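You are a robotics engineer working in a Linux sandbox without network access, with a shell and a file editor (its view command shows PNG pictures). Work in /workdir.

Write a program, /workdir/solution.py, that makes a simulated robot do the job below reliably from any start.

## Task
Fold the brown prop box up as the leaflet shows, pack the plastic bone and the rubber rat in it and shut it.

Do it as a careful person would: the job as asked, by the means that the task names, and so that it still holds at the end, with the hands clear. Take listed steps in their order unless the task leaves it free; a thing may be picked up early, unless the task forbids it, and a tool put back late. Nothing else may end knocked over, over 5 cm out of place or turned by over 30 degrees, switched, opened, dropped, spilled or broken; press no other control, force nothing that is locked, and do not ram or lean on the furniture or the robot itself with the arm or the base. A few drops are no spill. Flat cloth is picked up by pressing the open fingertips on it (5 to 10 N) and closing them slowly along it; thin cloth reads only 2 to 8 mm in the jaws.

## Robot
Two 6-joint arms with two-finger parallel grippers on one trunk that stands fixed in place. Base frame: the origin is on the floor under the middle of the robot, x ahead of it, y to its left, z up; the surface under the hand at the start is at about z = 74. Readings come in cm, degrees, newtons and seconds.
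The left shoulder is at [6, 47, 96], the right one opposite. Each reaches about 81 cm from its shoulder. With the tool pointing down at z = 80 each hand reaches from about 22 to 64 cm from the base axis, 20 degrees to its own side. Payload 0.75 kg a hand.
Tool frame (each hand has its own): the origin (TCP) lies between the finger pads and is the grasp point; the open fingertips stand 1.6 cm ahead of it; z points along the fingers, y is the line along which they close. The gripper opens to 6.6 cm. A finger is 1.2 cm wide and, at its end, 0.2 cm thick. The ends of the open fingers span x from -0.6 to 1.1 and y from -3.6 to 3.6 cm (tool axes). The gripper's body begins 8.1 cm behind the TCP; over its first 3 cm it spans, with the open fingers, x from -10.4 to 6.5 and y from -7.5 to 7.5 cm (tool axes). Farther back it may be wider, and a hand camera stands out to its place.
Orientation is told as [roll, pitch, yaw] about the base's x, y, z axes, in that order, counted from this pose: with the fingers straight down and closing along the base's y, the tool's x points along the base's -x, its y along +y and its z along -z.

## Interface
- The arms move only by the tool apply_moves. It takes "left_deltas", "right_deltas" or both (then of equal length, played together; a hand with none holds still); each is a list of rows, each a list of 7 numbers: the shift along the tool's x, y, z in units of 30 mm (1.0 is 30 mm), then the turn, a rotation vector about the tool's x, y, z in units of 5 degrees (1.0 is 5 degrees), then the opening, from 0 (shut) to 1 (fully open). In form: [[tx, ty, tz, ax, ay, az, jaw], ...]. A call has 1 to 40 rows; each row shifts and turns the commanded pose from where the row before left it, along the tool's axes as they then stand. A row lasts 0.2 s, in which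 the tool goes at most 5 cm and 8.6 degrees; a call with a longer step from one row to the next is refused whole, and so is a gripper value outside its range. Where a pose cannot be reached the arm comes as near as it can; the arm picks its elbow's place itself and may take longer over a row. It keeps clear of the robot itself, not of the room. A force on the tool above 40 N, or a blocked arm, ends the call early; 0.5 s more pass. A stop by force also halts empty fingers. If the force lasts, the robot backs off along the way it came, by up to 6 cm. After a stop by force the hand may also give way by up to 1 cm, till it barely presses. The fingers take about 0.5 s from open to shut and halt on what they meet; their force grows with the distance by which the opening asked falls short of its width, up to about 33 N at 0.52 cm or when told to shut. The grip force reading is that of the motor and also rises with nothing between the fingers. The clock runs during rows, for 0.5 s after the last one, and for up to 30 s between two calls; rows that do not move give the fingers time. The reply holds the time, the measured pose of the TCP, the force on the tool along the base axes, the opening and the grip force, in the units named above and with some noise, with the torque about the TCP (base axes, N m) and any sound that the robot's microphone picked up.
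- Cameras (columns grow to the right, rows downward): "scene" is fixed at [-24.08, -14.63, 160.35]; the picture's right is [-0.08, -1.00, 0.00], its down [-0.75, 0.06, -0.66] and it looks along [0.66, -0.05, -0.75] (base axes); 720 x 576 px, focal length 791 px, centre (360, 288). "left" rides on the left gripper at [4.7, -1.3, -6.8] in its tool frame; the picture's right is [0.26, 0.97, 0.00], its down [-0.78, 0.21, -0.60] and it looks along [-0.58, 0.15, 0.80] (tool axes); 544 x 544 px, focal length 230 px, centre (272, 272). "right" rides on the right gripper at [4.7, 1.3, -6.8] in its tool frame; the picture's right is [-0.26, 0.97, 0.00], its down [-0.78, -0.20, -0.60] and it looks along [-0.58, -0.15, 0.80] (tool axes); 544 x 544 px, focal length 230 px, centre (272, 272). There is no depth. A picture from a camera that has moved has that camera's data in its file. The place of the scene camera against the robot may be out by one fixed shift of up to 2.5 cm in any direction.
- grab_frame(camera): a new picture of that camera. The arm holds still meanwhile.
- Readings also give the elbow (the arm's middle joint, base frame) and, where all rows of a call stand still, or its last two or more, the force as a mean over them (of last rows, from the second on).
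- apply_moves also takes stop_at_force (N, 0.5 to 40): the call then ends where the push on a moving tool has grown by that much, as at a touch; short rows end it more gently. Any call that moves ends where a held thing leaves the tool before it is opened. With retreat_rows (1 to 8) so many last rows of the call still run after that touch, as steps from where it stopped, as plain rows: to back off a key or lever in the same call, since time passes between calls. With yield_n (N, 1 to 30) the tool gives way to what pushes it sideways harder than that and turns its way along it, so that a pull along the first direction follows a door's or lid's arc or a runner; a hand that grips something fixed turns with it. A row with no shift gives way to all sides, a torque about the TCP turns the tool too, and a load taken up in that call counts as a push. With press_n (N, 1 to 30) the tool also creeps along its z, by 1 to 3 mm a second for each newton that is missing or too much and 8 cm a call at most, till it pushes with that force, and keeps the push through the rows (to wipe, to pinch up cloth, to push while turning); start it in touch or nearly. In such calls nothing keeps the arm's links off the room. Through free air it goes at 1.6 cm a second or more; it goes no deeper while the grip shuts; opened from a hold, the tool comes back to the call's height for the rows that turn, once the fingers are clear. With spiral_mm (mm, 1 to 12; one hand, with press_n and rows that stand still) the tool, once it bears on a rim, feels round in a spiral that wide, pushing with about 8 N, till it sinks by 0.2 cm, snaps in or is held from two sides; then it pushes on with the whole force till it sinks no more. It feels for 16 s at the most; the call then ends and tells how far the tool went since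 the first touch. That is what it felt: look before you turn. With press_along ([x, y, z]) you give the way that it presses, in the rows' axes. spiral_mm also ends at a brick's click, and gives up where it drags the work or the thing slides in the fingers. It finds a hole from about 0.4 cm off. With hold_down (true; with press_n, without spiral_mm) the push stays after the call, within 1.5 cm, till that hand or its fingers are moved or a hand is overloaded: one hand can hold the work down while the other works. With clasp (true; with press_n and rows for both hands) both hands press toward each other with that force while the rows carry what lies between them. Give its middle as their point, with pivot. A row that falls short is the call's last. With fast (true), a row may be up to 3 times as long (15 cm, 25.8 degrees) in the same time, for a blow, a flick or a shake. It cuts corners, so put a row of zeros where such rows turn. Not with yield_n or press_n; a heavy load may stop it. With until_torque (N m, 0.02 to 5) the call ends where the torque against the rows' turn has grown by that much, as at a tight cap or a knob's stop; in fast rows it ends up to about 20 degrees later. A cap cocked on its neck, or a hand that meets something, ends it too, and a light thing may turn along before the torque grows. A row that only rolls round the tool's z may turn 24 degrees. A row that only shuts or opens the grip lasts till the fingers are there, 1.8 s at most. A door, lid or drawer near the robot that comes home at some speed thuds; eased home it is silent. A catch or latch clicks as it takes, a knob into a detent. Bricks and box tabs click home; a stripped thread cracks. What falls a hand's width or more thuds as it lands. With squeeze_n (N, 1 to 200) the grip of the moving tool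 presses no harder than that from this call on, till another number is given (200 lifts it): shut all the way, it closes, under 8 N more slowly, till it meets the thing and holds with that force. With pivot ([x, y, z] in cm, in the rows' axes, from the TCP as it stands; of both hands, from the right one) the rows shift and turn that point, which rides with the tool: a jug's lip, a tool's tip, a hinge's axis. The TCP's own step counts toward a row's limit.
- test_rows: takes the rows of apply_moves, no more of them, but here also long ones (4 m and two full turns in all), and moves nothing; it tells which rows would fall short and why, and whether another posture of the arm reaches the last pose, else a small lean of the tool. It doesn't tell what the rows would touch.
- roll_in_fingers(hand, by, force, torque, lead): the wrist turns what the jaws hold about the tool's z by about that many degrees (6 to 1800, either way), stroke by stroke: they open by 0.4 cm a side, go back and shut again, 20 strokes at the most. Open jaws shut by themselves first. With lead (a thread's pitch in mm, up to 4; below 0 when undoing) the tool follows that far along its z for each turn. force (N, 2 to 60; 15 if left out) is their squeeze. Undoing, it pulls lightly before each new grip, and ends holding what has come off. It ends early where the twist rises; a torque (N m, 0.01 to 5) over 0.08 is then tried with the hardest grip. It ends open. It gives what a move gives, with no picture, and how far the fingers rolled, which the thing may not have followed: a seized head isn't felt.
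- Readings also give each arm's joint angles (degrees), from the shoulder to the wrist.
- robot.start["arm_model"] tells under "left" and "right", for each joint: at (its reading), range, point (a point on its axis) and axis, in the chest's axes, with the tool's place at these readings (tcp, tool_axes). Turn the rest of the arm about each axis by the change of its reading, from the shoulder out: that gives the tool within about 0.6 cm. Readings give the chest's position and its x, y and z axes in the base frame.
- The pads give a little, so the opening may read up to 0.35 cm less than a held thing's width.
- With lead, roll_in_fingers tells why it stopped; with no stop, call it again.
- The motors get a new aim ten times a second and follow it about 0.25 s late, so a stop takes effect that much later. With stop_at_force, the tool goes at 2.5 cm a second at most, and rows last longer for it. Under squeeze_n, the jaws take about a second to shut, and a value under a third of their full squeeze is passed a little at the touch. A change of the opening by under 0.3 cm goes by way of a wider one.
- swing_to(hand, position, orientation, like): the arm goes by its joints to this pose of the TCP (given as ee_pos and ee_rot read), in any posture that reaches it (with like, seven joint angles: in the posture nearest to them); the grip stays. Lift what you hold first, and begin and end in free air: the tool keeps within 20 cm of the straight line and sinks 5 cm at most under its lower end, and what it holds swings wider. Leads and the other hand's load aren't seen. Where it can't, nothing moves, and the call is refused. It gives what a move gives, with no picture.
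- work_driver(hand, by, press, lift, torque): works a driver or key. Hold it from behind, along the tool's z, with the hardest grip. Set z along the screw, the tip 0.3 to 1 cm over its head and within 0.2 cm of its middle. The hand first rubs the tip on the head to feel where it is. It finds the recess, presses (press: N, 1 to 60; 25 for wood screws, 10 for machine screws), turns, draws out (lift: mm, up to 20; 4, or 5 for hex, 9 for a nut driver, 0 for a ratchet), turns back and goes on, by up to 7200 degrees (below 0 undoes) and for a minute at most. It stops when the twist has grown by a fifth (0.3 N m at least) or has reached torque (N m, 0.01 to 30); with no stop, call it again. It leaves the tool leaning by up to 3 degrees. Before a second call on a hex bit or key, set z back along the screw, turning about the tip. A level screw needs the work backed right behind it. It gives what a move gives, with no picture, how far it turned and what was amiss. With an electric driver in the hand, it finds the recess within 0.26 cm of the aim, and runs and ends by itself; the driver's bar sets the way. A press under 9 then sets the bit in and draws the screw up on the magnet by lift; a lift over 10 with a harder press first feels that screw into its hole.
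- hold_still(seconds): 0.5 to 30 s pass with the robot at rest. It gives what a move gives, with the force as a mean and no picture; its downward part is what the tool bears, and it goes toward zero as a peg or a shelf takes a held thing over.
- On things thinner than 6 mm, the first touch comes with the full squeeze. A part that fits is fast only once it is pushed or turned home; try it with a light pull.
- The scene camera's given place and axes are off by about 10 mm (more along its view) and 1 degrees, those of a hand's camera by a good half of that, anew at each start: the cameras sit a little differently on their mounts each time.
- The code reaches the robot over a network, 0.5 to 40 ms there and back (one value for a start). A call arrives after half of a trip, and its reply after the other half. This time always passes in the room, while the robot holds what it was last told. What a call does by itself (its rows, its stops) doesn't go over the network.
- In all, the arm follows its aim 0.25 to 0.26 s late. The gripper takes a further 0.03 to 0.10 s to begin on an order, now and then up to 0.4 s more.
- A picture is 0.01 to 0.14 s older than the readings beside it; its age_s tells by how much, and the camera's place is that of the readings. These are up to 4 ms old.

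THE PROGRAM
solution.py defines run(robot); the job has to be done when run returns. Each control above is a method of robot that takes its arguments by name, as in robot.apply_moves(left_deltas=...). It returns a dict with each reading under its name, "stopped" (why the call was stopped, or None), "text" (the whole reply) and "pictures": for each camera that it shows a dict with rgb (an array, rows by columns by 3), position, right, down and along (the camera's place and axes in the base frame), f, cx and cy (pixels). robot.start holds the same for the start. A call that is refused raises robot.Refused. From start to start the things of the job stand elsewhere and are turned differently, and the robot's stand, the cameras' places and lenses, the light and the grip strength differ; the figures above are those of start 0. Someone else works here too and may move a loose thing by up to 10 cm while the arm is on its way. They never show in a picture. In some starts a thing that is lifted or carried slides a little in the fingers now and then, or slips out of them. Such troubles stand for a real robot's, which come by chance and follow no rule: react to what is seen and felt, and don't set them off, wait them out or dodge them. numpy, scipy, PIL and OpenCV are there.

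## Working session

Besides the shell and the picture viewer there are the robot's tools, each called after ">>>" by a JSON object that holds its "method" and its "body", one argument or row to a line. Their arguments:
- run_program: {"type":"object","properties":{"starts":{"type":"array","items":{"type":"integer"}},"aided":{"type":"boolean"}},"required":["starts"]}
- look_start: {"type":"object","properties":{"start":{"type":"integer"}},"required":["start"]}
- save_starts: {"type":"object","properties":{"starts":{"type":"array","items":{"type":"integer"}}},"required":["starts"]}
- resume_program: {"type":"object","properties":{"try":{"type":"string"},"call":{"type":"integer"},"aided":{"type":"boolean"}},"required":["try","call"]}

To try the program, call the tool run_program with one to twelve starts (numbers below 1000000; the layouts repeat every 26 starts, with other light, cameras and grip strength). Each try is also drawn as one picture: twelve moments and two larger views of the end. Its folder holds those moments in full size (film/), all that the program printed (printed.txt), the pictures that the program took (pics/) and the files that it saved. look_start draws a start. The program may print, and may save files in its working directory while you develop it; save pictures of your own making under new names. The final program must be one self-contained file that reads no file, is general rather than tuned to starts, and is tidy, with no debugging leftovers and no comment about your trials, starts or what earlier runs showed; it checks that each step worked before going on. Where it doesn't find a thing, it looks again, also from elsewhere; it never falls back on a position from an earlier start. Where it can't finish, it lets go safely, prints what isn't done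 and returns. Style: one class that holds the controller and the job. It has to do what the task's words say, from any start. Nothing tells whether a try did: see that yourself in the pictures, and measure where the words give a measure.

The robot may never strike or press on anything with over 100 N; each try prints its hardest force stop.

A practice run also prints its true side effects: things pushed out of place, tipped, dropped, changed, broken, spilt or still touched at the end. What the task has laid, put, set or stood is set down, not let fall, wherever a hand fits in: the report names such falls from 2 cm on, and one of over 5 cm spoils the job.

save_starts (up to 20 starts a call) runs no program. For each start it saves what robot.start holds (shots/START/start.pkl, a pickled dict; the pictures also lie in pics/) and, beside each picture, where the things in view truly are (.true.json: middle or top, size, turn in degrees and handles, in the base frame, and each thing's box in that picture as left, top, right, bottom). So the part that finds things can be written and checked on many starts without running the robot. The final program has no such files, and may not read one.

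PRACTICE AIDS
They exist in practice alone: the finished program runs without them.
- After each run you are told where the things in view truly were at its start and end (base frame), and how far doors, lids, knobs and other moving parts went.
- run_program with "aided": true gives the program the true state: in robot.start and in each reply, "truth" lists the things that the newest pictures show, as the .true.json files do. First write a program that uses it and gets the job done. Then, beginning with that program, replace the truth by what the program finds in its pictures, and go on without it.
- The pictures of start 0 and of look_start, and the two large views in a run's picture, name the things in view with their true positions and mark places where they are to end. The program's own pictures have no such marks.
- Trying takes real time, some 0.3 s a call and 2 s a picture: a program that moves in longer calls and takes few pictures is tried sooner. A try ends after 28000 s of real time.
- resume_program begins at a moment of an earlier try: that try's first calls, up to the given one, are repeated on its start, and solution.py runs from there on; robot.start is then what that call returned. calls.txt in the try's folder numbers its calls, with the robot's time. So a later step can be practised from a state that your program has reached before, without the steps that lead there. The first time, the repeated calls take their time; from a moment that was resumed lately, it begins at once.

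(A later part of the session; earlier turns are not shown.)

```bash
cd /workdir; cat fin/a_geom.py fin/c_room.py
```

```text
"""Fold a flat mailer box, pack a bone and a rat in it and shut it, with two arms.

Lengths are in cm, angles in degrees, forces in N.  The box frame has its origin under the
middle of the base; +Y points to the rolled front wall, -Y to the lid, and +Z is up.
"""
import re
from collections import Counter
from contextlib import suppress
from dataclasses import dataclass, replace
from functools import partial
from itertools import product

import cv2
import numpy as np
from scipy.ndimage import minimum_filter
from scipy.spatial import cKDTree
from scipy.spatial.transform import Rotation


# ---------------------------------------------------------------- small geometry

def vec(*values):
    return np.array(values, float)


def unit(v):
    v = np.asarray(v, float)
    return v / np.maximum(np.linalg.norm(v, axis=-1, keepdims=True), 1e-12)


def cross(a, b):
    a, b = np.asarray(a, float), np.asarray(b, float)
    return a[..., [1, 2, 0]] * b[..., [2, 0, 1]] - a[..., [2, 0, 1]] * b[..., [1, 2, 0]]


def sin(deg):
    return np.sin(np.radians(deg))


def cos(deg):
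    return np.cos(np.radians(deg))


def atan2(y, x):
    return np.degrees(np.arctan2(y, x))


def polar(deg):
    return vec(cos(deg), sin(deg))


def wrap(deg, period=360):
    return (deg + period / 2) % period - period / 2


def turn(rotvec):
    return cv2.Rodrigues(np.radians(np.array(rotvec, float)))[0]


def rotvec(matrix):
    return np.degrees(Rotation.from_matrix(matrix).as_rotvec())


def about(axis, deg):
    """Rotation matrices about the x, y or z axis (0, 1, 2) for any array of angles."""
    c, s, i, j = cos(deg), sin(deg), (axis + 1) % 3, (axis + 2) % 3
    m = np.zeros(np.shape(deg) + (3, 3))
    m[..., axis, axis] = 1
    m[..., i, i], m[..., i, j], m[..., j, i], m[..., j, j] = c, -s, s, c
    return m


def aim(z, y):
    """Tool axes with the fingers along z, closing as nearly as possible along y."""
    z = unit(z)
    y = unit(y - z * (z @ y))
    return np.array([cross(y, z), y, z]).T


def lean(azimuth, tilt):
    """The downward direction, tilted towards an azimuth."""
    return vec(*(sin(tilt) * polar(azimuth)), -cos(tilt))


UP = vec(0, 0, 1)
TABLE_Z = 74.0


# ---------------------------------------------------------------- the arms

HANDS = ('left', 'right')
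SIDE = {'left': -1, 'right': 1}
SHOULDER = {'left': vec(6, 47, 96.01), 'right': vec(6, -47, 96.01)}
UPPER_ARM, FOREARM, HAND, ELBOW_ZERO = 30.59, 30.0, 19.97, 78.69
JOINT_RANGE = np.array([[-175, 175], [-104, 70], [2, 178], [-175, 175], [-105, 126], [-175, 175.]])
DOWN = np.diag([-1., 1, -1])
FLANGE = np.array([[0, 0, 1], [0, 1, 0], [-1, 0, 0.]])
OPEN = 6.59
TIP = vec(.25, 0, 1.65)
STIFFNESS = vec(1.4, 4.2, 5, .8, 1.2, .17)      # N m per degree of each joint
FRICTION = vec(.15, 1.14, .4, .15, .28, .17)    # degrees by which each joint trails
ARM_ERROR = vec(1, 1, 1, 1.5, 2.5, 1.5, *[.5] * 3, *[.6] * 3, .08, .15, 1, 1, *[.3] * 8, *[.15] * 6)


def forward(hand, q):
    """TCP, tool axes, joint axes and a point on each joint axis."""
    base = turn((0, 0, q[0]))
    fore = base @ turn((0, q[1] + q[2] - 90, 0))
    rolled = fore @ turn((q[3], 0, 0))
    bent = rolled @ turn((0, q[4], 0))
    tool = bent @ turn((q[5], 0, 0)) @ FLANGE
    shoulder = SHOULDER[hand]
    elbow = shoulder + UPPER_ARM * base @ vec(cos(q[1] - ELBOW_ZERO), 0, -sin(q[1] - ELBOW_ZERO))
    wrist = elbow + FOREARM * fore[:, 0]
    axes = np.array([UP, base[:, 1], base[:, 1], fore[:, 0], rolled[:, 1], bent[:, 0]])
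    return wrist + HAND * tool[:, 2], tool, axes, np.array([shoulder, shoulder, elbow, wrist, wrist, wrist])


def inverse(hand, tcp, tool):
    """Joint angles, elbow and shoulder-to-wrist distance for any array of poses."""
    d = tcp - HAND * tool[..., 2] - SHOULDER[hand]
    reach = np.linalg.norm(d, axis=-1)
    r = np.clip(reach, 5, UPPER_ARM + FOREARM - .01)
    rise = np.degrees(np.arcsin(d[..., 2] / np.maximum(reach, 1e-6))
                      + np.arccos((UPPER_ARM ** 2 + r * r - FOREARM ** 2) / (2 * UPPER_ARM * r)))
    bend = np.degrees(np.arccos((r * r - UPPER_ARM ** 2 - FOREARM ** 2) / (2 * UPPER_ARM * FOREARM)))
    yaw = atan2(d[..., 1], d[..., 0])
    m = np.swapaxes(about(2, yaw) @ about(1, bend - rise), -1, -2) @ tool @ FLANGE.T
    q = np.stack([yaw, ELBOW_ZERO - rise, bend + 90 - ELBOW_ZERO, atan2(m[..., 1, 0], -m[..., 2, 0]),
                  np.degrees(np.arccos(np.clip(m[..., 0, 0], -1, 1))), atan2(m[..., 0, 1], m[..., 0, 2])], -1)
    elbow = SHOULDER[hand] + UPPER_ARM * np.stack([cos(rise) * cos(yaw), cos(rise) * sin(yaw), sin(rise)], -1)
    return q, elbow, reach


def joints_for(hand, tcp, tool, near=None):
    """Joint angles for one pose (the wrist posture nearest to `near`), or None out of reach."""
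    q, _, reach = inverse(hand, tcp, tool)
    if reach > UPPER_ARM + FOREARM + 1:
        return None
    if near is None:
        return q
    flipped = q * [1, 1, 1, 1, -1, 1] + [0, 0, 0, 180, 0, 180]
    return min((near + wrap(x - near) for x in (q, flipped)), key=lambda x: abs(x - near).sum())


def joint_margin(q):
    return np.minimum(q - JOINT_RANGE[:, 0], JOINT_RANGE[:, 1] - q).min(-1)


def read_pose(hand, reply):
    tool = Rotation.from_euler('xyz', reply[hand + '_ee_rot'], degrees=True).as_matrix() @ DOWN
    return np.array(reply[hand + '_ee_pos'], float), tool


def read_joints(hand, reply):
    s = SIDE[hand]
    coarse = np.array(reply[hand + '_joint angles'])[[0, 1, 3, 4, 5, 6]] * [s, 1, 1, s, 1, s]
    fine = joints_for(hand, *read_pose(hand, reply), coarse)
    return coarse if fine is None or abs(fine - coarse).max() > 3 else fine


def gravity_torque(tcp, tool, axes, points):
    """Torque of the arm's own weight on joints 2 to 5."""
    centres = np.array([points[1] + 21 * unit(points[2] - points[1]), (points[2] + points[3]) / 2,
                        points[3] - 4 * axes[3], tcp - 11.5 * tool[:, 2]])
    carried = np.array([[.8, .32, .41, .72], [0, .32, .41, .72], [0, 0, .41, .72], [0, 0, 0, .72]])
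    arms = (carried[..., None] * (centres - points[1:5, None])).sum(1)
    return .0981 * (axes[1:5] * cross(arms, -UP)).sum(1)


def true_pose(hand, q, error):
    """Where the tool really is at motor angles q, and how that depends on the arm's errors.

    The errors: 6 joint offsets, 6 of the camera's mount, 4 sags under load, 8 tilts of axes, 6 lengths.
    """
    tcp, tool, axes, points = forward(hand, q + error[:6])
    load = gravity_torque(tcp, tool, axes, points) - [8, 3.4, 0, 0]
    upper = unit(points[2] - points[1])

    def screws(directions, through):
        return np.vstack([np.radians(cross(directions, tcp - through).T), directions.T])

    normals = cross([axes[0], upper, axes[2], axes[3], axes[4]], axes[[1, 1, 3, 4, 5]])
    joints = screws(axes, points)
    tilts = screws(np.array([[1, 0, 0], [0, 1, 0], normals[0], upper, *normals[1:]]), points[[0, 0, 1, 2, 2, 2, 3, 3]])
    lengths = np.vstack([np.array([*np.eye(3), upper, axes[3], axes[1]]).T, np.zeros((3, 6))])
    jacobian = np.hstack([joints, np.zeros((6, 6)), joints[:, 1:5] * load, tilts, lengths])
    change = jacobian[:, 12:] @ error[12:]
    return tcp + change[:3], turn(change[3:]) @ tool, jacobian


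# ---------------------------------------------------------------- the box

def mirrored(outline):
    return [(-x, y) for x, y in outline][::-1]


SIDE_WALL = [(8.15, -8.32), (13.05, -8.32), (13.05, 8.33), (8.15, 8.33)]
FRONT_EAR = [(8.42, 8.33), (12.92, 8.33), (12.92, 11.9), (11.9, 14.28), (8.42, 14.28)]
BACK_EAR = [(8.42, -8.32), (8.42, -14.0), (11.9, -14.0), (12.92, -12.0), (12.92, -8.32)]
WING = [(7.7, -14.3), (7.7, -29.3), (11.68, -27.75), (11.68, -18.85), (10.25, -16.5), (8.75, -14.9)]
# name: (parent, a point on the crease, the crease's axis, outline in the flat blank)
PANELS = {
    'base': (None, (0, 0), (1, 0), [(-8.15, -8.65), (8.15, -8.65), (8.15, 8.67), (-8.15, 8.67)]),
    'left side': ('base', (8.15, 0), (0, -1), SIDE_WALL),
    'right side': ('base', (-8.15, 0), (0, 1), mirrored(SIDE_WALL)),
    'left front ear': ('left side', (0, 8.33), (1, 0), FRONT_EAR),
    'right front ear': ('right side', (0, 8.33), (1, 0), mirrored(FRONT_EAR)),
    'left back ear': ('left side', (0, -8.32), (-1, 0), BACK_EAR),
    'right back ear': ('right side', (0, -8.32), (-1, 0), mirrored(BACK_EAR)),
    'front wall': ('base', (0, 8.67), (1, 0), [(-8.15, 8.67), (8.15, 8.67), (8.15, 13.56), (-8.15, 13.56)]),
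    'wall top': ('front wall', (0, 13.56), (1, 0), [(-7.85, 13.56), (7.85, 13.56), (7.85, 14.24), (-7.85, 14.24)]),
    'inner wall': ('wall top', (0, 14.24), (1, 0), [(-7.85, 14.24), (7.85, 14.24), (7.66, 18.82), (-7.66, 18.82)]),
    'back wall': ('base', (0, -8.65), (-1, 0), [(-8.15, -13.55), (8.15, -13.55), (8.15, -8.65), (-8.15, -8.65)]),
    'lid': ('back wall', (0, -13.55), (-1, 0), [(-7.7, -29.84), (7.7, -29.84), (7.7, -13.55), (-7.7, -13.55)]),
    'left lid wing': ('lid', (7.7, 0), (0, -1), WING),
    'right lid wing': ('lid', (-7.7, 0), (0, 1), mirrored(WING)),
    'lid flap': ('lid', (0, -29.84), (-1, 0), [(-5.95, -33.95), (5.95, -33.95), (6.96, -29.84), (-6.96, -29.84)]),
}
NAMES = list(PANELS)
INDEX = {name: i for i, name in enumerate(NAMES)}
HELD_BY_TABS = np.array(['back' not in name and 'lid' not in name for name in NAMES])
HALF_CARD = .15
TABS = (2.85, 6.1, .28)     # the inner wall's tabs: from |x|, to |x|, how far they stand out


def fold_vector(angles):
    return np.array([angles.get(name, 0.) for name in NAMES])


def panel_frames(folds):
    """Axes and origin of each panel's middle plane, for one fold angle per panel."""
    axes, origins = np.tile(np.eye(3), (len(NAMES), 1, 1)), np.tile(HALF_CARD * UP, (len(NAMES), 1))
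    for i, (parent, pivot, axis, _) in enumerate(PANELS.values()):
        if parent:
            k, pivot, fold = INDEX[parent], vec(*pivot, 0), turn(vec(*axis, 0) * folds[i])
            axes[i], origins[i] = axes[k] @ fold, origins[k] + axes[k] @ (pivot - fold @ pivot)
    return axes, origins


def panel_point(name, point, angles):
    axes, origins = panel_frames(fold_vector(angles))
    return np.asarray(point) @ axes[INDEX[name]].T + origins[INDEX[name]]


def half_planes(outline):
    """Rows (nx, ny, c) with nx x + ny y + c <= 0 inside a convex outline; always six of them."""
    a = np.array(outline)
    along = unit(np.roll(a, -1, 0) - a)
    normal = np.c_[along[:, 1], -along[:, 0]]
    rows = np.c_[normal, -(normal * a).sum(1)]
    return rows[np.arange(6) % len(rows)]


BOUNDS = np.array([half_planes(panel[3]) for panel in PANELS.values()])


def moved_by(name):
    """The creases that move a panel: its own and those of its parents."""
    return [] if name == 'base' else [INDEX[name]] + moved_by(PANELS[name][0])


MOVED_BY = np.array([[i in moved_by(name) for i in range(len(NAMES))] for name in NAMES])


def outline_samples(step=.45):
    """Points along all edges: position, outward normal, panel, and whether the edge is the panel's own crease."""
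    rows = []
    for i, (name, (parent, _, _, outline)) in enumerate(PANELS.items()):
        for a, b in zip(np.array(outline), np.roll(outline, -1, 0)):
            length, along = np.linalg.norm(b - a), unit(b - a)
            normal = vec(along[1], -along[0])
            for s in np.arange(.3, length - .25, step):
                p = a + s * along
                beyond = [NAMES[k] for k in np.flatnonzero((BOUNDS @ vec(*(p + .05 * normal), 1)).max(1) < 0)]
                if beyond and parent not in beyond or beyond and name == 'inner wall':
                    continue
                if name == 'inner wall' and normal[1] > .9 and TABS[0] < abs(p[0]) < TABS[1]:
                    p = p + TABS[2] * normal
                rows.append([*p, 0, *normal, 0, i, bool(beyond)])
    rows = np.array(rows)
    return rows[:, :3], rows[:, 3:6], rows[:, 6].astype(int), rows[:, 7] > 0


EDGE_POINT, EDGE_NORMAL, EDGE_PANEL, EDGE_CREASE = outline_samples()


def surface_samples(name, step):
    """Points all over a panel, its rim included, in the flat blank."""
    outline = np.array(PANELS[name][3])
    low, high = outline.min(0), outline.max(0)
    grid = np.mgrid[low[0]:high[0]:step, low[1]:high[1]:step].reshape(2, -1).T
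    inside = (np.c_[grid, np.ones(len(grid))] @ BOUNDS[INDEX[name]].T).max(1) < 0
    rim = [np.linspace(a, b, int(np.linalg.norm(b - a) / step) + 2) for a, b in zip(outline, np.roll(outline, 1, 0))]
    points = np.vstack([grid[inside]] + rim)
    return np.c_[points, np.zeros(len(points))]


SURFACE = [surface_samples(name, 1.5) for name in NAMES]


def box_points(folds):
    return np.vstack([points @ axes.T + origin for points, axes, origin in zip(SURFACE, *panel_frames(folds))])


# ---------------------------------------------------------------- seeing the table and the loose things

BONE, RAT = 'plastic bone', 'rubber rat'
ITEM_SHAPES = {BONE: [(x, 0, .8) for x in np.arange(-4, 4.1, .25)] + [(x, y, 1.15) for x in (-5.05, 5.05) for y in (-.85, .85)],
               RAT: [(x, 0, 1.85 - .075 * x * x) for x in np.arange(-3.5, 3.6, .25)]}     # discs: x, y, radius
ITEM_SEEN = .66     # the least likeness that counts as a sighting
PLAN_MIDDLE, PLAN_HALF = vec(45, -10), 65      # the floor plan has one cell per cm


def is_table(view):
    """Where a picture shows the table top or card."""
    warmth = cv2.blur(view.warmth, (5, 5))
    return ((warmth > -.085) & (warmth < .24) & (view.hidden < .1)).astype(np.float32)


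def find_item(view, name, middle, half):
    """The best match for a loose thing within `half` of `middle`: its likeness (to 1) and (x, y, yaw)."""
    step, size = .3, 28
    dark = cv2.morphologyEx((view.light < -.75).astype(np.uint8), cv2.MORPH_OPEN, np.ones((3, 3)))
    parts = cv2.connectedComponents(dark)[1]
    own = np.isin(parts, np.r_[parts[[0, -1]].ravel(), parts[:, [0, -1]].ravel()]) & (parts > 0)
    feature = np.maximum(view.light, -.15) - 2 * view.warmth if name == BONE else np.minimum(-view.light, 1.1) - 2 * view.warmth
    reach = (int(half / step) + size) * step
    feature, shown, ground = (table_grid(view, x.astype(np.float32), middle, reach, step, 1.3) for x in (feature, ~own, is_table(view)))
    cells = np.moveaxis(np.mgrid[-size:size + 1, -size:size + 1], 0, -1) * step
    discs, best = np.array(ITEM_SHAPES[name]), (0, None)
    for yaw in range(0, 180, 6):
        outside = (np.linalg.norm(cells[:, :, None] - discs[:, :2] @ about(2, yaw)[:2, :2].T, axis=-1) - discs[:, 2]).min(-1)
        window, shape = outside < 2, np.clip(.5 - outside / .5, 0, 1)
        shape = window * (shape - shape[window].mean())

        def average(image, kernel):
            return cv2.matchTemplate(image, (kernel / abs(kernel).sum()).astype(np.float32), cv2.TM_CCORR)

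        variance = np.maximum(average(feature ** 2, window) - average(feature, window) ** 2, 0) + (.06 if name == BONE else .2) ** 2
        score = average(feature, shape) * abs(shape[window]).mean() / shape[window].std() / np.sqrt(variance)
        score *= (average(shown, outside < .3) > .97) * np.minimum(1, .5 + average(ground, window & (outside > 1)))
        at = np.unravel_index(score.argmax(), score.shape)
        if score[at] > best[0]:
            best = score[at], vec(*(middle + (vec(*at) + size) * step - reach), yaw)
    return best


def item_points(pose):
    """Points along a loose thing's middle line; it reaches about 2.3 cm from them."""
    return pose[:2] + np.arange(-4, 4.1, 2)[:, None] * polar(pose[2])


def depth_in(mask):
    """Distance to a mask's edge, negative outside it."""
    inside, outside = (cv2.distanceTransform(m.astype(np.uint8), cv2.DIST_L2, 5) for m in (mask, ~mask))
    return inside - outside + .5 - mask


def floor_plan(image, points):
    cells = np.clip(np.rint(points[..., :2] - PLAN_MIDDLE + PLAN_HALF).astype(int), 0, 2 * PLAN_HALF)
    return image[cells[..., 0], cells[..., 1]]


def map_room(views, covered):
    """Two floor plans: how far inside the free table top a place is, and how far from whatever stands on or beside it."""
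    def votes(test):
        return sum(table_grid(v, test(v).astype(np.float32), PLAN_MIDDLE, PLAN_HALF, 1) for v in views)

    def tidy(mask, first, then):
        mask = cv2.morphologyEx(mask.astype(np.uint8), first, np.ones((3, 3)))
        return cv2.morphologyEx(mask, then, np.ones((5, 5)))

    seen, bare, timber = votes(lambda v: v.hidden < .1), votes(is_table), votes(lambda v: cv2.blur(v.warmth, (5, 5)) > .27)
    cells = np.moveaxis(np.indices(seen.shape), 0, -1) + PLAN_MIDDLE - PLAN_HALF
    free = tidy((bare > .5 * seen + .1) | (cKDTree(covered).query(cells)[0] < 2.6), cv2.MORPH_OPEN, cv2.MORPH_CLOSE)
    parts = cv2.connectedComponents(cv2.morphologyEx(free, cv2.MORPH_OPEN, np.ones((5, 5))))[1]
    free = parts == np.bincount(parts[parts > 0]).argmax()
    beside = tidy(~free & (timber > .4 * seen + .1) & (cells[..., 0] > 30), cv2.MORPH_CLOSE, cv2.MORPH_OPEN)
    behind = cv2.morphologyEx((~free & (free.cumsum(0) > 14)).astype(np.uint8), cv2.MORPH_OPEN, np.ones((5, 5)))
    return depth_in(free), depth_in(np.maximum.accumulate(beside | behind) == 0)
```

```bash
cd /workdir; cat fin/b_vision.py; cat lg.py vw.py ed.py
```

```text
# ---------------------------------------------------------------- seeing the box

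CARD_TINT = .11     # how much redder (log red/green) the card is than the table top


def log_colours(rgb):
    image = cv2.log(cv2.GaussianBlur(rgb.astype(np.float32), (0, 0), .8) + 4)
    return image[..., 0] - image[..., 1], image[..., 0] - image[..., 2], image.mean(2)


def table_colour(rgb, where):
    """Tint, warmth and brightness of the table top, from pixels that show both table and card."""
    tint, warmth, light = (x[where] for x in log_colours(rgb))
    usable = (light > np.percentile(light, 85) - .5) & (warmth - tint > .1)
    bins = np.arange(-.1, .4, .005)
    counts = np.convolve(np.histogram(tint[usable], bins)[0], np.hanning(7), 'same')
    gap = round(CARD_TINT / .005)
    table = usable & (abs(tint - bins[np.argmax(counts[:-gap] * counts[gap:])]) < .025)
    return vec(*(np.median(x[table]) for x in (tint, warmth, light))) if table.sum() > 500 else None


@dataclass
class View:
    """A picture, prepared for fitting; `axes` (rows: right, down, along) and `eye` are in the box frame."""
    f: float
    centre: np.ndarray
    tint: np.ndarray
    warmth: np.ndarray
    light: np.ndarray
    hidden: np.ndarray
    card: np.ndarray
    slopes: np.ndarray
    flutes: np.ndarray
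    axes: np.ndarray = None
    eye: np.ndarray = None

    def project(self, points):
        local = (points - self.eye) @ self.axes.T
        return local[..., :2] / np.maximum(local[..., 2:], .3) * self.f + self.centre, local

    def rays(self, pixels):
        flat = (pixels - self.centre) / self.f
        return unit(np.concatenate([flat, np.ones(flat.shape[:-1] + (1,))], -1) @ self.axes)

    def moved(self, change):
        return replace(self, eye=self.eye + change[:3], axes=self.axes @ turn(change[3:6]).T)


def prepare(picture, table):
    tint, warmth, light = (x - np.float32(t) for x, t in zip(log_colours(picture['rgb']), table))
    grey = cv2.blur(tint, (3, 3)) < .07 - .1 * (light + .7)
    dark = ((light < -.65) & grey | (light < -1.9)).astype(np.uint8)
    hidden = cv2.dilate(cv2.morphologyEx(dark, cv2.MORPH_OPEN, np.ones((5, 5))), np.ones((9, 9))).astype(np.float32)
    card = np.clip((tint + .05 * np.clip(light, -.3, .6)) / (CARD_TINT - .01), 0, 1)
    slopes = cv2.merge([cv2.Sobel(x, -1, *d, scale=1 / 8) for x in (card, light) for d in ((1, 0), (0, 1))])
    flutes = cv2.GaussianBlur(cv2.morphologyEx(light, cv2.MORPH_BLACKHAT, np.ones((7, 7))), (0, 0), 1.5)
    return View(picture['f'], vec(picture['cx'] - .5, picture['cy'] - .5), tint, warmth, light, hidden,
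                (2 * card - 1) * (1 - hidden), slopes, flutes)


def sample(image, pixels, outside=0):
    flat = np.clip(pixels, -99, 9999).reshape(len(pixels), -1, 2).astype(np.float32)
    values = cv2.remap(image, flat, None, cv2.INTER_LINEAR, borderValue=outside)
    return values.reshape(pixels.shape[:-1] + image.shape[2:])


def first_hit(eye, rays, axes, origins):
    """Distance to the first panel along each ray (inf for none), and that panel."""
    start = np.einsum('kij,ki->kj', axes, eye - origins)
    local = rays @ axes
    distance = -start[:, 2:] / np.where(abs(local[..., 2]) < 1e-6, 1e-6, local[..., 2])
    at = start[:, None, :2] + distance[..., None] * local[..., :2]
    inside = (at @ BOUNDS[..., :2].transpose(0, 2, 1) + BOUNDS[:, None, :, 2]).max(2) < 0
    distance = np.where(inside & (distance > 0), distance, np.inf)
    return distance.min(0), distance.argmin(0)


@dataclass
class Edges:
    """The box's edges that should show in a view."""
    point: np.ndarray
    pixel: np.ndarray
    normal: np.ndarray      # outward, in the picture
    panel: np.ndarray
    free: np.ndarray        # whether no card lies behind
    cut: np.ndarray         # whether it is the middle of a cut face, where the card's dark flutes show


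def visible_edges(view, folds):
    axes, origins = panel_frames(folds)
    frame = axes[EDGE_PANEL]
    point = np.einsum('nij,nj->ni', frame, EDGE_POINT) + origins[EDGE_PANEL]
    pixel, local = view.project(point)
    keep = (local[:, 2] > 1.5) & (sample(view.hidden, pixel, 1) < .1)
    if not keep.any():
        return None
    point, frame, panel, crease = point[keep], frame[keep], EDGE_PANEL[keep], EDGE_CREASE[keep]
    out, face = np.einsum('nij,nj->ni', frame, EDGE_NORMAL[keep]), frame[..., 2]
    depth = np.linalg.norm(point - view.eye, axis=1)
    ray = (point - view.eye) / depth[:, None]
    across = unit(cross(cross(face, out), ray))
    across *= np.sign((across * out).sum(1, keepdims=True) + 1e-9)
    thick = HALF_CARD * np.where(crease[:, None], across, face * np.sign((face * across).sum(1, keepdims=True)))
    beyond = unit(point + thick + across * np.maximum(.32, 3 * depth / view.f)[:, None] - view.eye)
    distance, behind = (x.reshape(2, -1) for x in first_hit(view.eye, np.vstack([ray, beyond]), axes, origins))
    free = np.isinf(distance[1])
    flush = (abs((axes[behind[1], :, 2] * face).sum(1)) > .94) & (abs(distance[1] - depth) < 1.2)
    seen = (distance.min(0) > depth - .5) & (free | ~flush & (~crease | (distance[1] > depth + 1)))
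    cut = seen & ~crease & (point[:, 2] > .6) & ((out * ray).sum(1) < 0) & (2 * (thick * across).sum(1) * view.f / depth > 2)
    seen &= free | ~cut
    index = np.r_[np.flatnonzero(seen), np.flatnonzero(cut)]
    if len(index) < 3:
        return None
    point = np.vstack([(point + thick)[seen], point[cut]])
    pixel, cut = view.project(point)[0], np.arange(len(index)) >= seen.sum()
    along = unit(view.project(point + .05 * cross(face, out)[index])[0] - pixel)
    normal = along[:, ::-1] * [1, -1]
    normal *= np.sign(((view.project(point + .05 * across[index])[0] - pixel) * normal).sum(1, keepdims=True))
    return Edges(point, pixel, normal, panel[index], free[index] & ~cut, cut)


def edge_strength(view, edges, offsets):
    """How clear an edge is (1: just visible) at each offset along the normals."""
    normal = edges.normal[:, None]
    at = edges.pixel[:, None] + offsets[:, None] * normal
    slopes, flutes = (sum(sample(x, at + k * normal[..., ::-1] * [1, -1]) for k in (-2.5, 0, 2.5)) / 3 for x in (view.slopes, view.flutes))
    card, light = ((slopes[..., k:k + 2] * normal).sum(-1) for k in (0, 2))
    strength = np.select([edges.free[:, None], edges.cut[:, None]], [-card / .07, flutes / .06], abs(light) / .022)
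    return strength * (sample(view.hidden, at, 1) < .1)


def edge_motion(view, folds, edges, blur):
    """How far each edge moves in the picture as the camera moves and the creases turn, and how well it can be placed."""
    point, local = edges.point, view.project(edges.point)[1]
    pull = np.c_[edges.normal, -(edges.normal * local[:, :2]).sum(1) / local[:, 2]] * view.f / local[:, 2:] @ view.axes
    axes, origins = panel_frames(folds)
    hinge = np.einsum('kij,kj->ki', axes[..., :2], [panel[2] for panel in PANELS.values()])
    pivot = np.einsum('kij,kj->ki', axes[..., :2], [panel[1] for panel in PANELS.values()]) + origins
    swing = (cross(point, pull) @ hinge.T - pull @ cross(hinge, pivot).T) * MOVED_BY[edges.panel]
    return (np.c_[-pull, np.radians(-cross(point - view.eye, pull)), np.radians(swing)],
            np.hypot(blur, .04 * view.f / local[:, 2]) * np.where(edges.free, 1, 1.3))


def shortcoming(view, folds, spreads, spot):
    """How poorly a view would show where a spot of the box is and how the doubtful creases stand."""
    edges = visible_edges(view, folds)
    if edges is None:
        return 99
    jacobian, noise = edge_motion(view, folds, edges, 1)
    weight = np.where(edges.free | edges.cut, .2, .01) / noise ** 2
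    left = np.linalg.inv(jacobian.T @ (jacobian * weight[:, None]) + np.diag(np.r_[2, 2, .3, .5, .5, 4, spreads + .3] ** -2.))
    moves = np.c_[np.eye(3), np.radians(cross(np.eye(3), spot - view.eye).T)][:2]
    return (np.sqrt(np.trace(moves @ left[:6, :6] @ moves.T)) / .12 + np.sqrt(np.diag(left)[6:])[spreads > 4].sum() / 2
            + max(0, 90 - edges.free.sum()) / 25)


def silhouette(view, folds, shrink):
    axes, origins = panel_frames(folds)
    mask = np.zeros([n // shrink for n in view.card.shape], np.uint8)
    for (_, _, _, outline), frame, origin in zip(PANELS.values(), axes, origins):
        corners = view.project(np.array(outline) @ frame[:, :2].T + origin)[1]
        if corners[:, 2].min() < 1:
            clipped = []
            for a, b in zip(corners, np.roll(corners, -1, 0)):
                clipped += [a] * int(a[2] >= 1)
                if (a[2] >= 1) != (b[2] >= 1):
                    clipped.append(a + (b - a) * (1 - a[2]) / (b[2] - a[2]))
            if not clipped:
                continue
            corners = np.array(clipped)
        pixels = (corners[:, :2] / corners[:, 2:] * view.f + view.centre + .5) / shrink - .5
        cv2.fillConvexPoly(mask, (pixels * 8).astype(np.int32), 1, shift=3)
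    return mask


def likeness(view, folds, small_card):
    """How well a folded state explains the picture (a log-likelihood, roughly)."""
    score = .1 * (small_card * silhouette(view, folds, 4)).sum()
    edges = visible_edges(view, folds)
    if edges:
        score += (np.clip(edge_strength(view, edges, vec(-1.5, 0, 1.5)).max(1), .4, 2.2 + 2 * edges.cut) - 1.2).sum()
    return score


def scan_crease(view, folds, index, mean, spread):
    """The most likely angle of one crease."""
    small_card = cv2.resize(view.card, None, fx=.25, fy=.25, interpolation=cv2.INTER_AREA)

    def score(angle):
        trial = folds.copy()
        trial[index] = angle
        return likeness(view, trial, small_card) - ((angle - mean) / spread) ** 2

    best = max(np.arange(max(-16 * ('ear' in NAMES[index]), mean - 3 * spread), min(135, mean + 3 * spread) + 4, 4), key=score)
    return max((best - 2, best, best + 2), key=score)


def table_grid(view, image, middle, half, step, height=0., outside=0):
    """An image seen from above; row and column run along x and y of the view's frame."""
    ticks = np.arange(-half, half + step / 2, step)
    points = np.stack(np.broadcast_arrays(middle[0] + ticks[:, None], middle[1] + ticks, height), -1)
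    pixel, local = view.project(points)
    return sample(image, np.where(local[..., 2:] > 1, pixel, -99), outside)


def search_box(view, folds, shift, spin):
    """Coarse search on the table: the box's likely (x, y, yaw) in its assumed frame, within so much shift and spin."""
    step, half, middle = .5, 32, vec(0, -7)
    reach = int(np.ceil(shift / step)) * step
    seen = table_grid(view, cv2.blur(view.card, (3, 3)), middle, half + reach, step)
    ticks = np.arange(-half, half + step / 2, step)
    axes, origins = panel_frames(folds)
    near = np.arange(-reach, reach + step / 2, step)
    found = []
    for yaw in np.linspace(-spin, spin, 2 * int(spin / 3) + 1):
        shape = np.zeros((len(ticks), len(ticks)), np.uint8)
        for (_, _, _, outline), frame, origin in zip(PANELS.values(), axes, origins):
            corners = (np.array(outline) @ frame[:, :2].T + origin) @ about(2, yaw).T - view.eye
            ground = view.eye[:2] - corners[:, :2] * view.eye[2] / np.minimum(corners[:, 2:], -.25 * view.eye[2])
            cv2.fillConvexPoly(shape, ((ground - middle + half)[:, ::-1] * 8 / step).astype(np.int32), 1, shift=3)
        template = 2. * shape - cv2.dilate(shape, np.ones((13, 13)))
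        score = cv2.matchTemplate(seen, template.astype(np.float32), cv2.TM_CCORR)
        score -= 20 * ((near[:, None] ** 2 + near ** 2) / shift ** 2 + (yaw / spin) ** 2)
        i, j = np.unravel_index(score.argmax(), score.shape)
        found.append((score[i, j], near[i], near[j], yaw))
    return vec(*max(found)[1:])


def fit_edges(view, folds, prior, start):
    """Refine the camera's pose against the box and the fold angles, from `start`, as changes to `view` and `folds`.

    Gives the changes, their covariance, the number of outline points matched and their share of all.
    """
    stiffness, change, covariance, hits = np.linalg.inv(prior), start.copy(), prior, np.zeros(0, bool)
    for blur in (9, 6, 4, 2.8, 2, 1.4, 1.1, 1):
        now, angles = view.moved(change), folds + change[6:]
        edges = visible_edges(now, angles)
        if edges is None:
            return change, prior, 0, 0
        offsets = np.linspace(-1, 1, 41) * max(5, 3 * blur)
        strength = edge_strength(now, edges, offsets)
        peak = (strength[:, 1:-1] > np.maximum(1, strength[:, :-2])) & (strength[:, 1:-1] >= strength[:, 2:])
        merit = peak * np.minimum(strength[:, 1:-1], 3) * np.exp(-(offsets[1:-1] / blur) ** 2 / 8)
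        rows, j = np.arange(len(merit)), merit.argmax(1) + 1
        before, at, after = strength[rows, j - 1], strength[rows, j], strength[rows, j + 1]
        miss = offsets[j] + (offsets[1] - offsets[0]) * (before - after) / np.minimum(2 * (before - 2 * at + after), -1e-6)
        found = merit.max(1) > 0
        jacobian, noise = edge_motion(now, angles, edges, blur)
        weight = found * np.where(edges.free | edges.cut, .3, .08 * (blur < 3)) / noise ** 2 / (1 + (miss / noise) ** 2 / 2) ** 2
        covariance = np.linalg.inv(jacobian.T @ (jacobian * weight[:, None]) + stiffness)
        change = change + covariance @ (jacobian.T @ (weight * np.where(found, miss, 0)) - stiffness @ change)
        hits = (found & (abs(miss) < 2 * noise))[edges.free]
    return change, covariance, hits.sum(), hits.sum() / max(len(hits), 1)


def fit_box(view, folds, prior):
    """Search for the box, scan the doubtful creases and refine; gives what fit_edges gives."""
    spread, start = np.sqrt(np.diag(prior)), np.zeros(len(prior))
    shift = np.hypot(spread[:2].max(), np.radians(spread[3:5].max()) * view.eye[2])
    if shift > .4:
        x, y, yaw = search_box(view, folds, min(3 * shift, 40), min(3 * spread[5] + 3, 75))
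        start[:3], start[5] = about(2, -yaw) @ (view.eye - vec(x, y, 0)) - view.eye, -yaw
    doubtful = np.flatnonzero(spread[6:] > 4)
    for _ in range(2 if len(doubtful) else 1):
        for i in doubtful:
            start[6 + i] = scan_crease(view.moved(start), folds + start[6:], i, folds[i], spread[6 + i]) - folds[i]
        result = fit_edges(view, folds, prior, start)
        start = result[0].copy()
    return result
# compact log: python3 lg.py run [first call [last call]]
import sys,re
run=sys.argv[1]; a=int(sys.argv[2]) if len(sys.argv)>2 else 0; b=int(sys.argv[3]) if len(sys.argv)>3 else 9999; out=''
KEY={2:'ls',3:'rs',4:'lfe',5:'rfe',6:'lbe',7:'rbe',8:'wt iw',9:'fw',10:'llw',11:'rlw',12:'lf',13:'bw l',16:'bw l'}; st=0; last=None
for l in open(f'/workdir/runs/{run}/log.txt'):
    m=re.match(r'#(\d+) (.*)',l)
    if not m: out+='\n'+l.rstrip(); continue
    n,t=int(m[1]),m[2].strip()
    if re.match(r'== \d',t): st=int(t.split()[1])
    if not a<=n<=b or re.match(r'[lr] \(',t): continue
    if t.startswith('look'):
        f=[x for x in re.findall(r'\w+=-?\d+~\d+(?:/-?\d+)?',t) if x.split('=')[0] in KEY.get(st,'').split()]
        sh=re.findall(r'\d+:\d\.\d+',t)
        if 'BAD' in t: out+=f' [#{n} BAD {t[5]} {sh[-1] if sh else ""}]'
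        elif f and f!=last: out+=' '+','.join(re.sub(r'^\w+=' if st not in(8,13,16) else '^$','',re.sub(r'~[012]\b','',x)) for x in f); last=f
        continue
    if re.match(r'== \d',t): out+=f'\n#{n} {st}{KEY.get(st,"").split(" ")[0]}:'
    elif t.startswith('=='): out+=f' #{n} '+t[3:]
    else:
        t=re.sub(r'stroke (\S+) .*',r'S',t); t=re.sub(r'overbend .*','O',t); t=re.sub(r'stopped in row \d+ \((.)\w+\): ',r'\1:',t).replace('the held thing left the tool','left').replace(' -> ','>')
        out+=' |'+t[:110].replace(' N  ','').replace('F at ','F')
print(out[1:])
# python3 vw.py run shotno... : refit shots and draw the result (green fit, red truth folds)
import sys,pickle,types,numpy as np,cv2,importlib
sys.path.insert(0,'/workdir'); from solution import *
def job(d):
    s=BoxJob.__new__(BoxJob); s.state=d['state'].copy(); s.doubt=d['doubt'].copy(); s.colours=dict(d['colours']); s.items=dict(d['items']); s.lenses={}; s.fresh=None; return s
def load(run,n):
    d=pickle.load(open(f'/workdir/runs/{run}/shot{int(n):03d}.pkl','rb')); c,p,q=d['shot']; p=dict(p); p['rgb']=cv2.imdecode(p['rgb'],1); return d,(c,p,q)
def draw(s,shot,folds,im,col):
    v=s.view(shot); axes,eye,_=s.camera(*shot); o,f=s.frame(); v.axes,v.eye=axes@f,f.T@(eye-o)
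    e=visible_edges(v,folds)
    if e:
        for px,fr in zip(e.pixel,e.free): cv2.circle(im,(int(px[0]+.5),int(px[1]+.5)),2 if fr else 1,col,-1)
if __name__=='__main__':
    ims=[]; run=None
    for a in sys.argv[1:]:
        if '_' in a: run=a; continue
        d,shot=load(run,a); s=job(d); ok=s.update(shot); im=shot[1]['rgb'][...,::-1].copy()
        f=s.state[STATE['folds']]; t=np.array([d['T'].get(n,{}).get('now',f[i]) for i,n in enumerate(NAMES)])
        if abs(t-f).max()>4: draw(s,shot,t,im,(0,0,255))
        draw(s,shot,f,im,(0,255,0)); cv2.putText(im,f'{a} {ok}',(5,20),0,.7,(255,0,0),2); ims.append(cv2.resize(im,(500,500)))
    while len(ims)%3 and len(ims)>3: ims.append(0*ims[0])
    cv2.imwrite('/workdir/v/a.png',np.vstack([np.hstack(ims[i:i+3]) for i in range(0,len(ims),3)]))
def sub(p,*pairs):
    p='/workdir/fin/'+p; s=open(p).read()
    for a,b in pairs:
        assert a in s,(p,a); s=s.replace(a,b)
    open(p,'w').write(s)
def cut(p,a,b,new):
    p='/workdir/fin/'+p; s=open(p).read(); i=s.index(a); j=s.index(b,i) if b else len(s); open(p,'w').write(s[:i]+new+s[j:])
```

```bash
cd /workdir; ls runs/058_start7 | grep -v shot | head -40; grep -n "OUT" runs/058_start*/log.txt | cut -c1-260 | head -14; grep -c OUT runs/058_start*/log.txt; grep -m3 -n "out of reach" runs/058_start7/calls.txt | cut -c1-900
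```

```text
calls.txt
film
film.png
log.txt
pics
printed.txt
solution.py
state0.pkl
state102.pkl
state148.pkl
state17.pkl
state175.pkl
state202.pkl
state220.pkl
state238.pkl
state31.pkl
state433.pkl
state486.pkl
state580.pkl
state665.pkl
runs/058_start12/log.txt:36:#75   ! right OUT: row 1 (row 1: the arm can't take that pose from this posture; short by 0.0 cm and 3.0 degrees) (9.3,0.0,2.2)
runs/058_start12/log.txt:45:#90   ! right OUT: row 1 (row 1: the arm can't take that pose from this posture; short by 0.0 cm and 3.0 degrees) (9.5,-0.2,2.2)
runs/058_start12/log.txt:53:#110   ! right OUT: row 1 (row 1: the arm can't take that pose from this posture; short by 0.0 cm and 3.0 degrees) (9.9,-0.3,2.4)
runs/058_start12/log.txt:61:#130   ! right OUT: row 1 (row 1: the arm can't take that pose from this posture; short by 0.0 cm and 4.0 degrees) (9.3,-0.3,2.1)
runs/058_start12/log.txt:70:#144   ! right OUT: row 1 (row 1: the arm can't take that pose from this posture; short by 0.0 cm and 3.0 degrees) (8.1,-0.1,1.7)
runs/058_start12/log.txt:78:#167   ! right OUT: row 1 (row 1: the arm can't take that pose from this posture; short by 0.0 cm and 3.0 degrees) (8.2,-0.3,1.0)
runs/058_start12/log.txt:86:#186   ! right OUT: row 1 (row 1: the arm can't take that pose from this posture; short by 0.0 cm and 3.0 degrees) (7.9,-0.1,1.7)
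runs/058_start12/log.txt:150:#374   ! right OUT: row 1 (row 1: the arm can't take that pose from this posture; short by 0.0 cm and 3.0 degrees) (-0.3,15.5,1.5)
runs/058_start12/log.txt:259:#634   ! right OUT: row 1 (row 1: the arm can't take that pose from this posture; short by 0.0 cm and 3.0 degrees) (7.5,-23.3,1.8)
runs/058_start15/log.txt:19:#39   ! right OUT: row 1 (row 1: the arm can't take that pose from this posture; short by 0.0 cm and 3.0 degrees) (9.2,-0.1,2.2)
runs/058_start15/log.txt:167:#430   ! right OUT: row 1 (row 1: the arm can't take that pose from this posture; short by 0.0 cm and 3.0 degrees) (7.8,-23.1,2.0)
runs/058_start15/log.txt:171:#439   ! right OUT: row 1 (row 1: the arm can't take that pose from this posture; short by 0.0 cm and 3.0 degrees) (7.1,-23.2,1.8)
runs/058_start15/log.txt:176:#451   ! right OUT: row 1 (row 1: the arm can't take that pose from this posture; short by 0.0 cm and 4.0 degrees) (6.4,-23.6,1.1)
runs/058_start15/log.txt:181:#463   ! right OUT: row 1 (row 1: the arm can't take that pose from this posture; short by 0.0 cm and 4.0 degrees) (6.3,-23.3,1.1)
runs/058_start1/log.txt:0
runs/058_start12/log.txt:9
runs/058_start15/log.txt:18
runs/058_start7/log.txt:0
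```

```bash
cd /workdir; python3 lg.py 058_start7 480 700 | cut -c1-2500; python3 lg.py 058_start12 590 760 | cut -c1-2000
```

```text
#486 10llw: |S 7~3/0 |S |S 11~3/0 |S 12~3/0 |drag (37,-7,7)>(40,-10,6) 10~3/0 9~3/0 |S 12~3/1 |S |drag (39,-10,3)>(40,-10,6) 11~3/1 |S 11~3/0 |S 13~3/0 #576 SETBACK raising the left lid wing the left lid wing does not stay up
#580 10llw: |drag (39,-10,2)>(40,-10,6) 12~3/0 |S 13~3/0 |S |drag (39,-10,3)>(40,-10,6) 11~3/0 |S 13~3/1 |S 14~3/0 |S 14~3/1 |drag (39,-10,1)>(40,-10,6) 12~3/1 |S 13~3/1 #661 SETBACK raising the left lid wing the left lid wing does not stay up
#665 10llw: 12~3/1 |S 13~3/2 |drag (39,-10,2)>(40,-10,6) 11~3/2 |S 13/7 |S
#594 10llw: |S 13~4/0 |S 15~3/1 |S 14~3/1 |S |S |! right OUT: row 1 (row 1: the arm can't take that pose from this posture; short by 0.0 cm and 3.0 degrees) (7 25~3/1 |S |! r:F41(8.1,-23.5,0.1) 30~3/-0 |S 19~4/1 |drag (37,-9,0)>(38,-10,6) 14~3/1 11~3/1 10~3/1 |S 13~3/1 |S #682 SETBACK raising the left lid wing the left lid wing does not stay up
#686 10llw: |S 12~3/0 |drag (36,-10,1)>(38,-10,6) 7~3/0 |S 12~3/1 |S |S |drag (36,-9,0)>(38,-10,6) 7~3/1 |S 12~3/1 |S 13~3/1 |S
```

```bash
cd /workdir; sed -n 74,77p runs/058_start12/calls.txt | cut -c1-600; grep -rh "the commanded" runs/*/log.txt runs/*/printed.txt 2>/dev/null | grep -o "the commanded[^.;]*" | sort | uniq -c | sort -rn | head; grep -n "" runs/058_start7/log.txt | sed -n '/== 10/,+22p' | head -40 | cut -c1-200
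```

```text
74 176.1 s hold_still
75 177.7 s apply_moves
76 181.3 s apply_moves
77 181.3 s grab_frame
     12 the commanded pose is now the measured one']
      9 the commanded pose is now the measured one
      2 the commanded pose is now the measured one]rehold25
      1 the commanded pose is now the measured one]rehold6[stop 13 ]reh
      1 the commanded pose is now the measured one]rehol
      1 the commanded pose is now the measured one][stop 4  arm was bloc
      1 the commanded pose is now the measured one][stop 3 mething outsi
      1 the commanded pose is now the measured one][stop 23 mething out
      1 the commanded pose is now the measured one]
192:#486 == 10 raising the left lid wing t=1156 real=1523
193:#488   look r ok 106:0.91 (40,-8,10)e(0.1,-0.1,-0.6) 
194:#488  stroke 0 sq11 (0,1) 18 -1
195:#496   look r ok 91:0.97 (40,-7,11)e(0.0,-0.1,0.6) llw=7~3/0
196:#496  stroke 7 sq11 (0,1) 18 -1
197:#504   look r ok 82:0.98 (39,-7,10)e(0.0,-0.1,0.7) llw=7~3/0
198:#506   look r ok 101:0.82 (39,-7,9)e(0.1,-0.1,0.2) 
199:#506  stroke 4 sq12 (0,-1) 12 -1
200:#514   look r ok 97:0.87 (38,-7,8)e(0.2,-0.1,0.2) llw=11~3/0
201:#514  stroke 11 sq12 (0,-1) 12 -1
202:#522   look r ok 98:0.88 (37,-7,7)e(0.2,-0.1,-0.1) llw=12~3/0
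203:#522  drag (37,-7,7) -> (40,-10,6)
204:#524   look r ok 132:0.80 148:0.87 (37,-7,7)e(0.2,-0.1,-0.3) ls=90~0/90 rs=91~1/90 lfe=90~2/90 rfe=90~2/90 lbe=81~1/83 rbe=81~2/83 fw=88~1/89 wt=91~2/94 iw=86~1/85 llw=10~3/0
205:#531   look r ok 153:0.85 (40,-10,6)e(0.2,-0.3,-0.3) llw=9~3/0
206:#533   look r ok 110:0.83 (40,-10,6)e(0.2,-0.2,-0.3) llw=9~3/0
207:#533  stroke 9 sq13 (0,-1) 12 -1
208:#541   look r ok 95:0.86 (39,-10,5)e(0.2,-0.1,0.5) llw=12~3/1
209:#541  stroke 12 sq14 (0,-1) 12 -1
210:#549   look r ok 99:0.88 (39,-10,3)e(0.1,-0.1,-0.2) llw=12~3/1
211:#549  drag (39,-10,3) -> (40,-10,6)
212:#551   look r ok 139:0.97 (39,-10,3)e(0.1,-0.1,-0.4) llw=11~3/1
213:#558   look r ok 130:0.99 (40,-10,5)e(0.1,0.0,-0.7) llw=11~3/1
214:#560   look r ok 119:0.81 103:0.82 (40,-10,5)e(0.1,-0.1,-0.6) ls=90~0/90 rs=90~0/90 lfe=90~2/90 rfe=90~2/90 lbe=82~2/83 rbe=81~1/83 fw=90~1/89 wt=91~2/94 iw=87~1/85 llw=11~3/1
221:#580 == 10 raising the left lid wing t=1440 real=1855
222:#580  drag (39,-10,2) -> (40,-10,6)
223:#582   look r ok 144:1.00 (39,-10,2)e(0.2,-0.1,-0.7) llw=12~3/0
224:#589   look r ok 130:0.98 (40,-10,6)e(0.1,-0.1,-0.5) llw=12~3/0
225:#591   look r ok 104:0.78 107:0.86 (40,-10,6)e(0.1,-0.1,-0.4) ls=90~0/90 rs=90~0/90 lfe=89~2/90 rfe=90~2/90 lbe=82~1/83 rbe=81~1/83 fw=90~1/89 wt=91~2/94 iw=87~1/85 llw=12~3/0
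226:#591  stroke 12 sq11 (0,-1) 12 -1
227:#599   look r ok 99:0.88 (40,-10,5)e(0.2,-0.1,-0.3) llw=13~3/0
228:#599  stroke 13 sq12 (0,-1) 12 -1
229:#607   look r ok 99:0.89 (39,-10,3)e(0.2,-0.1,0.4) llw=13~3/0
230:#607  drag (39,-10,3) -> (40,-10,6)
231:#609   look r ok 148:0.98 (39,-10,3)e(0.2,-0.1,0.2) llw=11~3/0
232:#616   look r ok 131:0.98 (40,-10,5)e(0.1,0.0,-0.7) llw=11~3/0
233:#618   look r ok 111:0.78 99:0.83 (40,-10,5)e(0.1,-0.1,-0.6) ls=90~0/90 rs=90~0/90 lfe=89~2/90 rfe=90~2/90 lbe=81~2/83 rbe=81~1/83 fw=90~1/89 wt=91~2/94 iw=86~1/86 llw=11~3/0
234:#618  stroke 11 sq13 (0,-1) 12 -1
235:#626   look r ok 99:0.88 (40,-10,4)e(0.1,-0.2,-0.3) llw=13~3/1
236:#626  stroke 13 sq14 (0,-1) 12 -1
237:#634   look r ok 99:0.87 (39,-10,3)e(0.2,-0.1,0.0) llw=14~3/0
```

```bash
cd /workdir; grep "look" runs/058_start7/log.txt | awk -F'[# ]' '$2>486 && $2<530 {print $2}' | tr '\n' ' '; python3 vw.py 058_start7 $(grep "look" runs/058_start7/log.txt | awk -F'[# ]' '$2>486 && $2<530 {print $2}' | head -6 | tr '\n' ' ')
```

```text
488 496 504 506 514 522 524 
```

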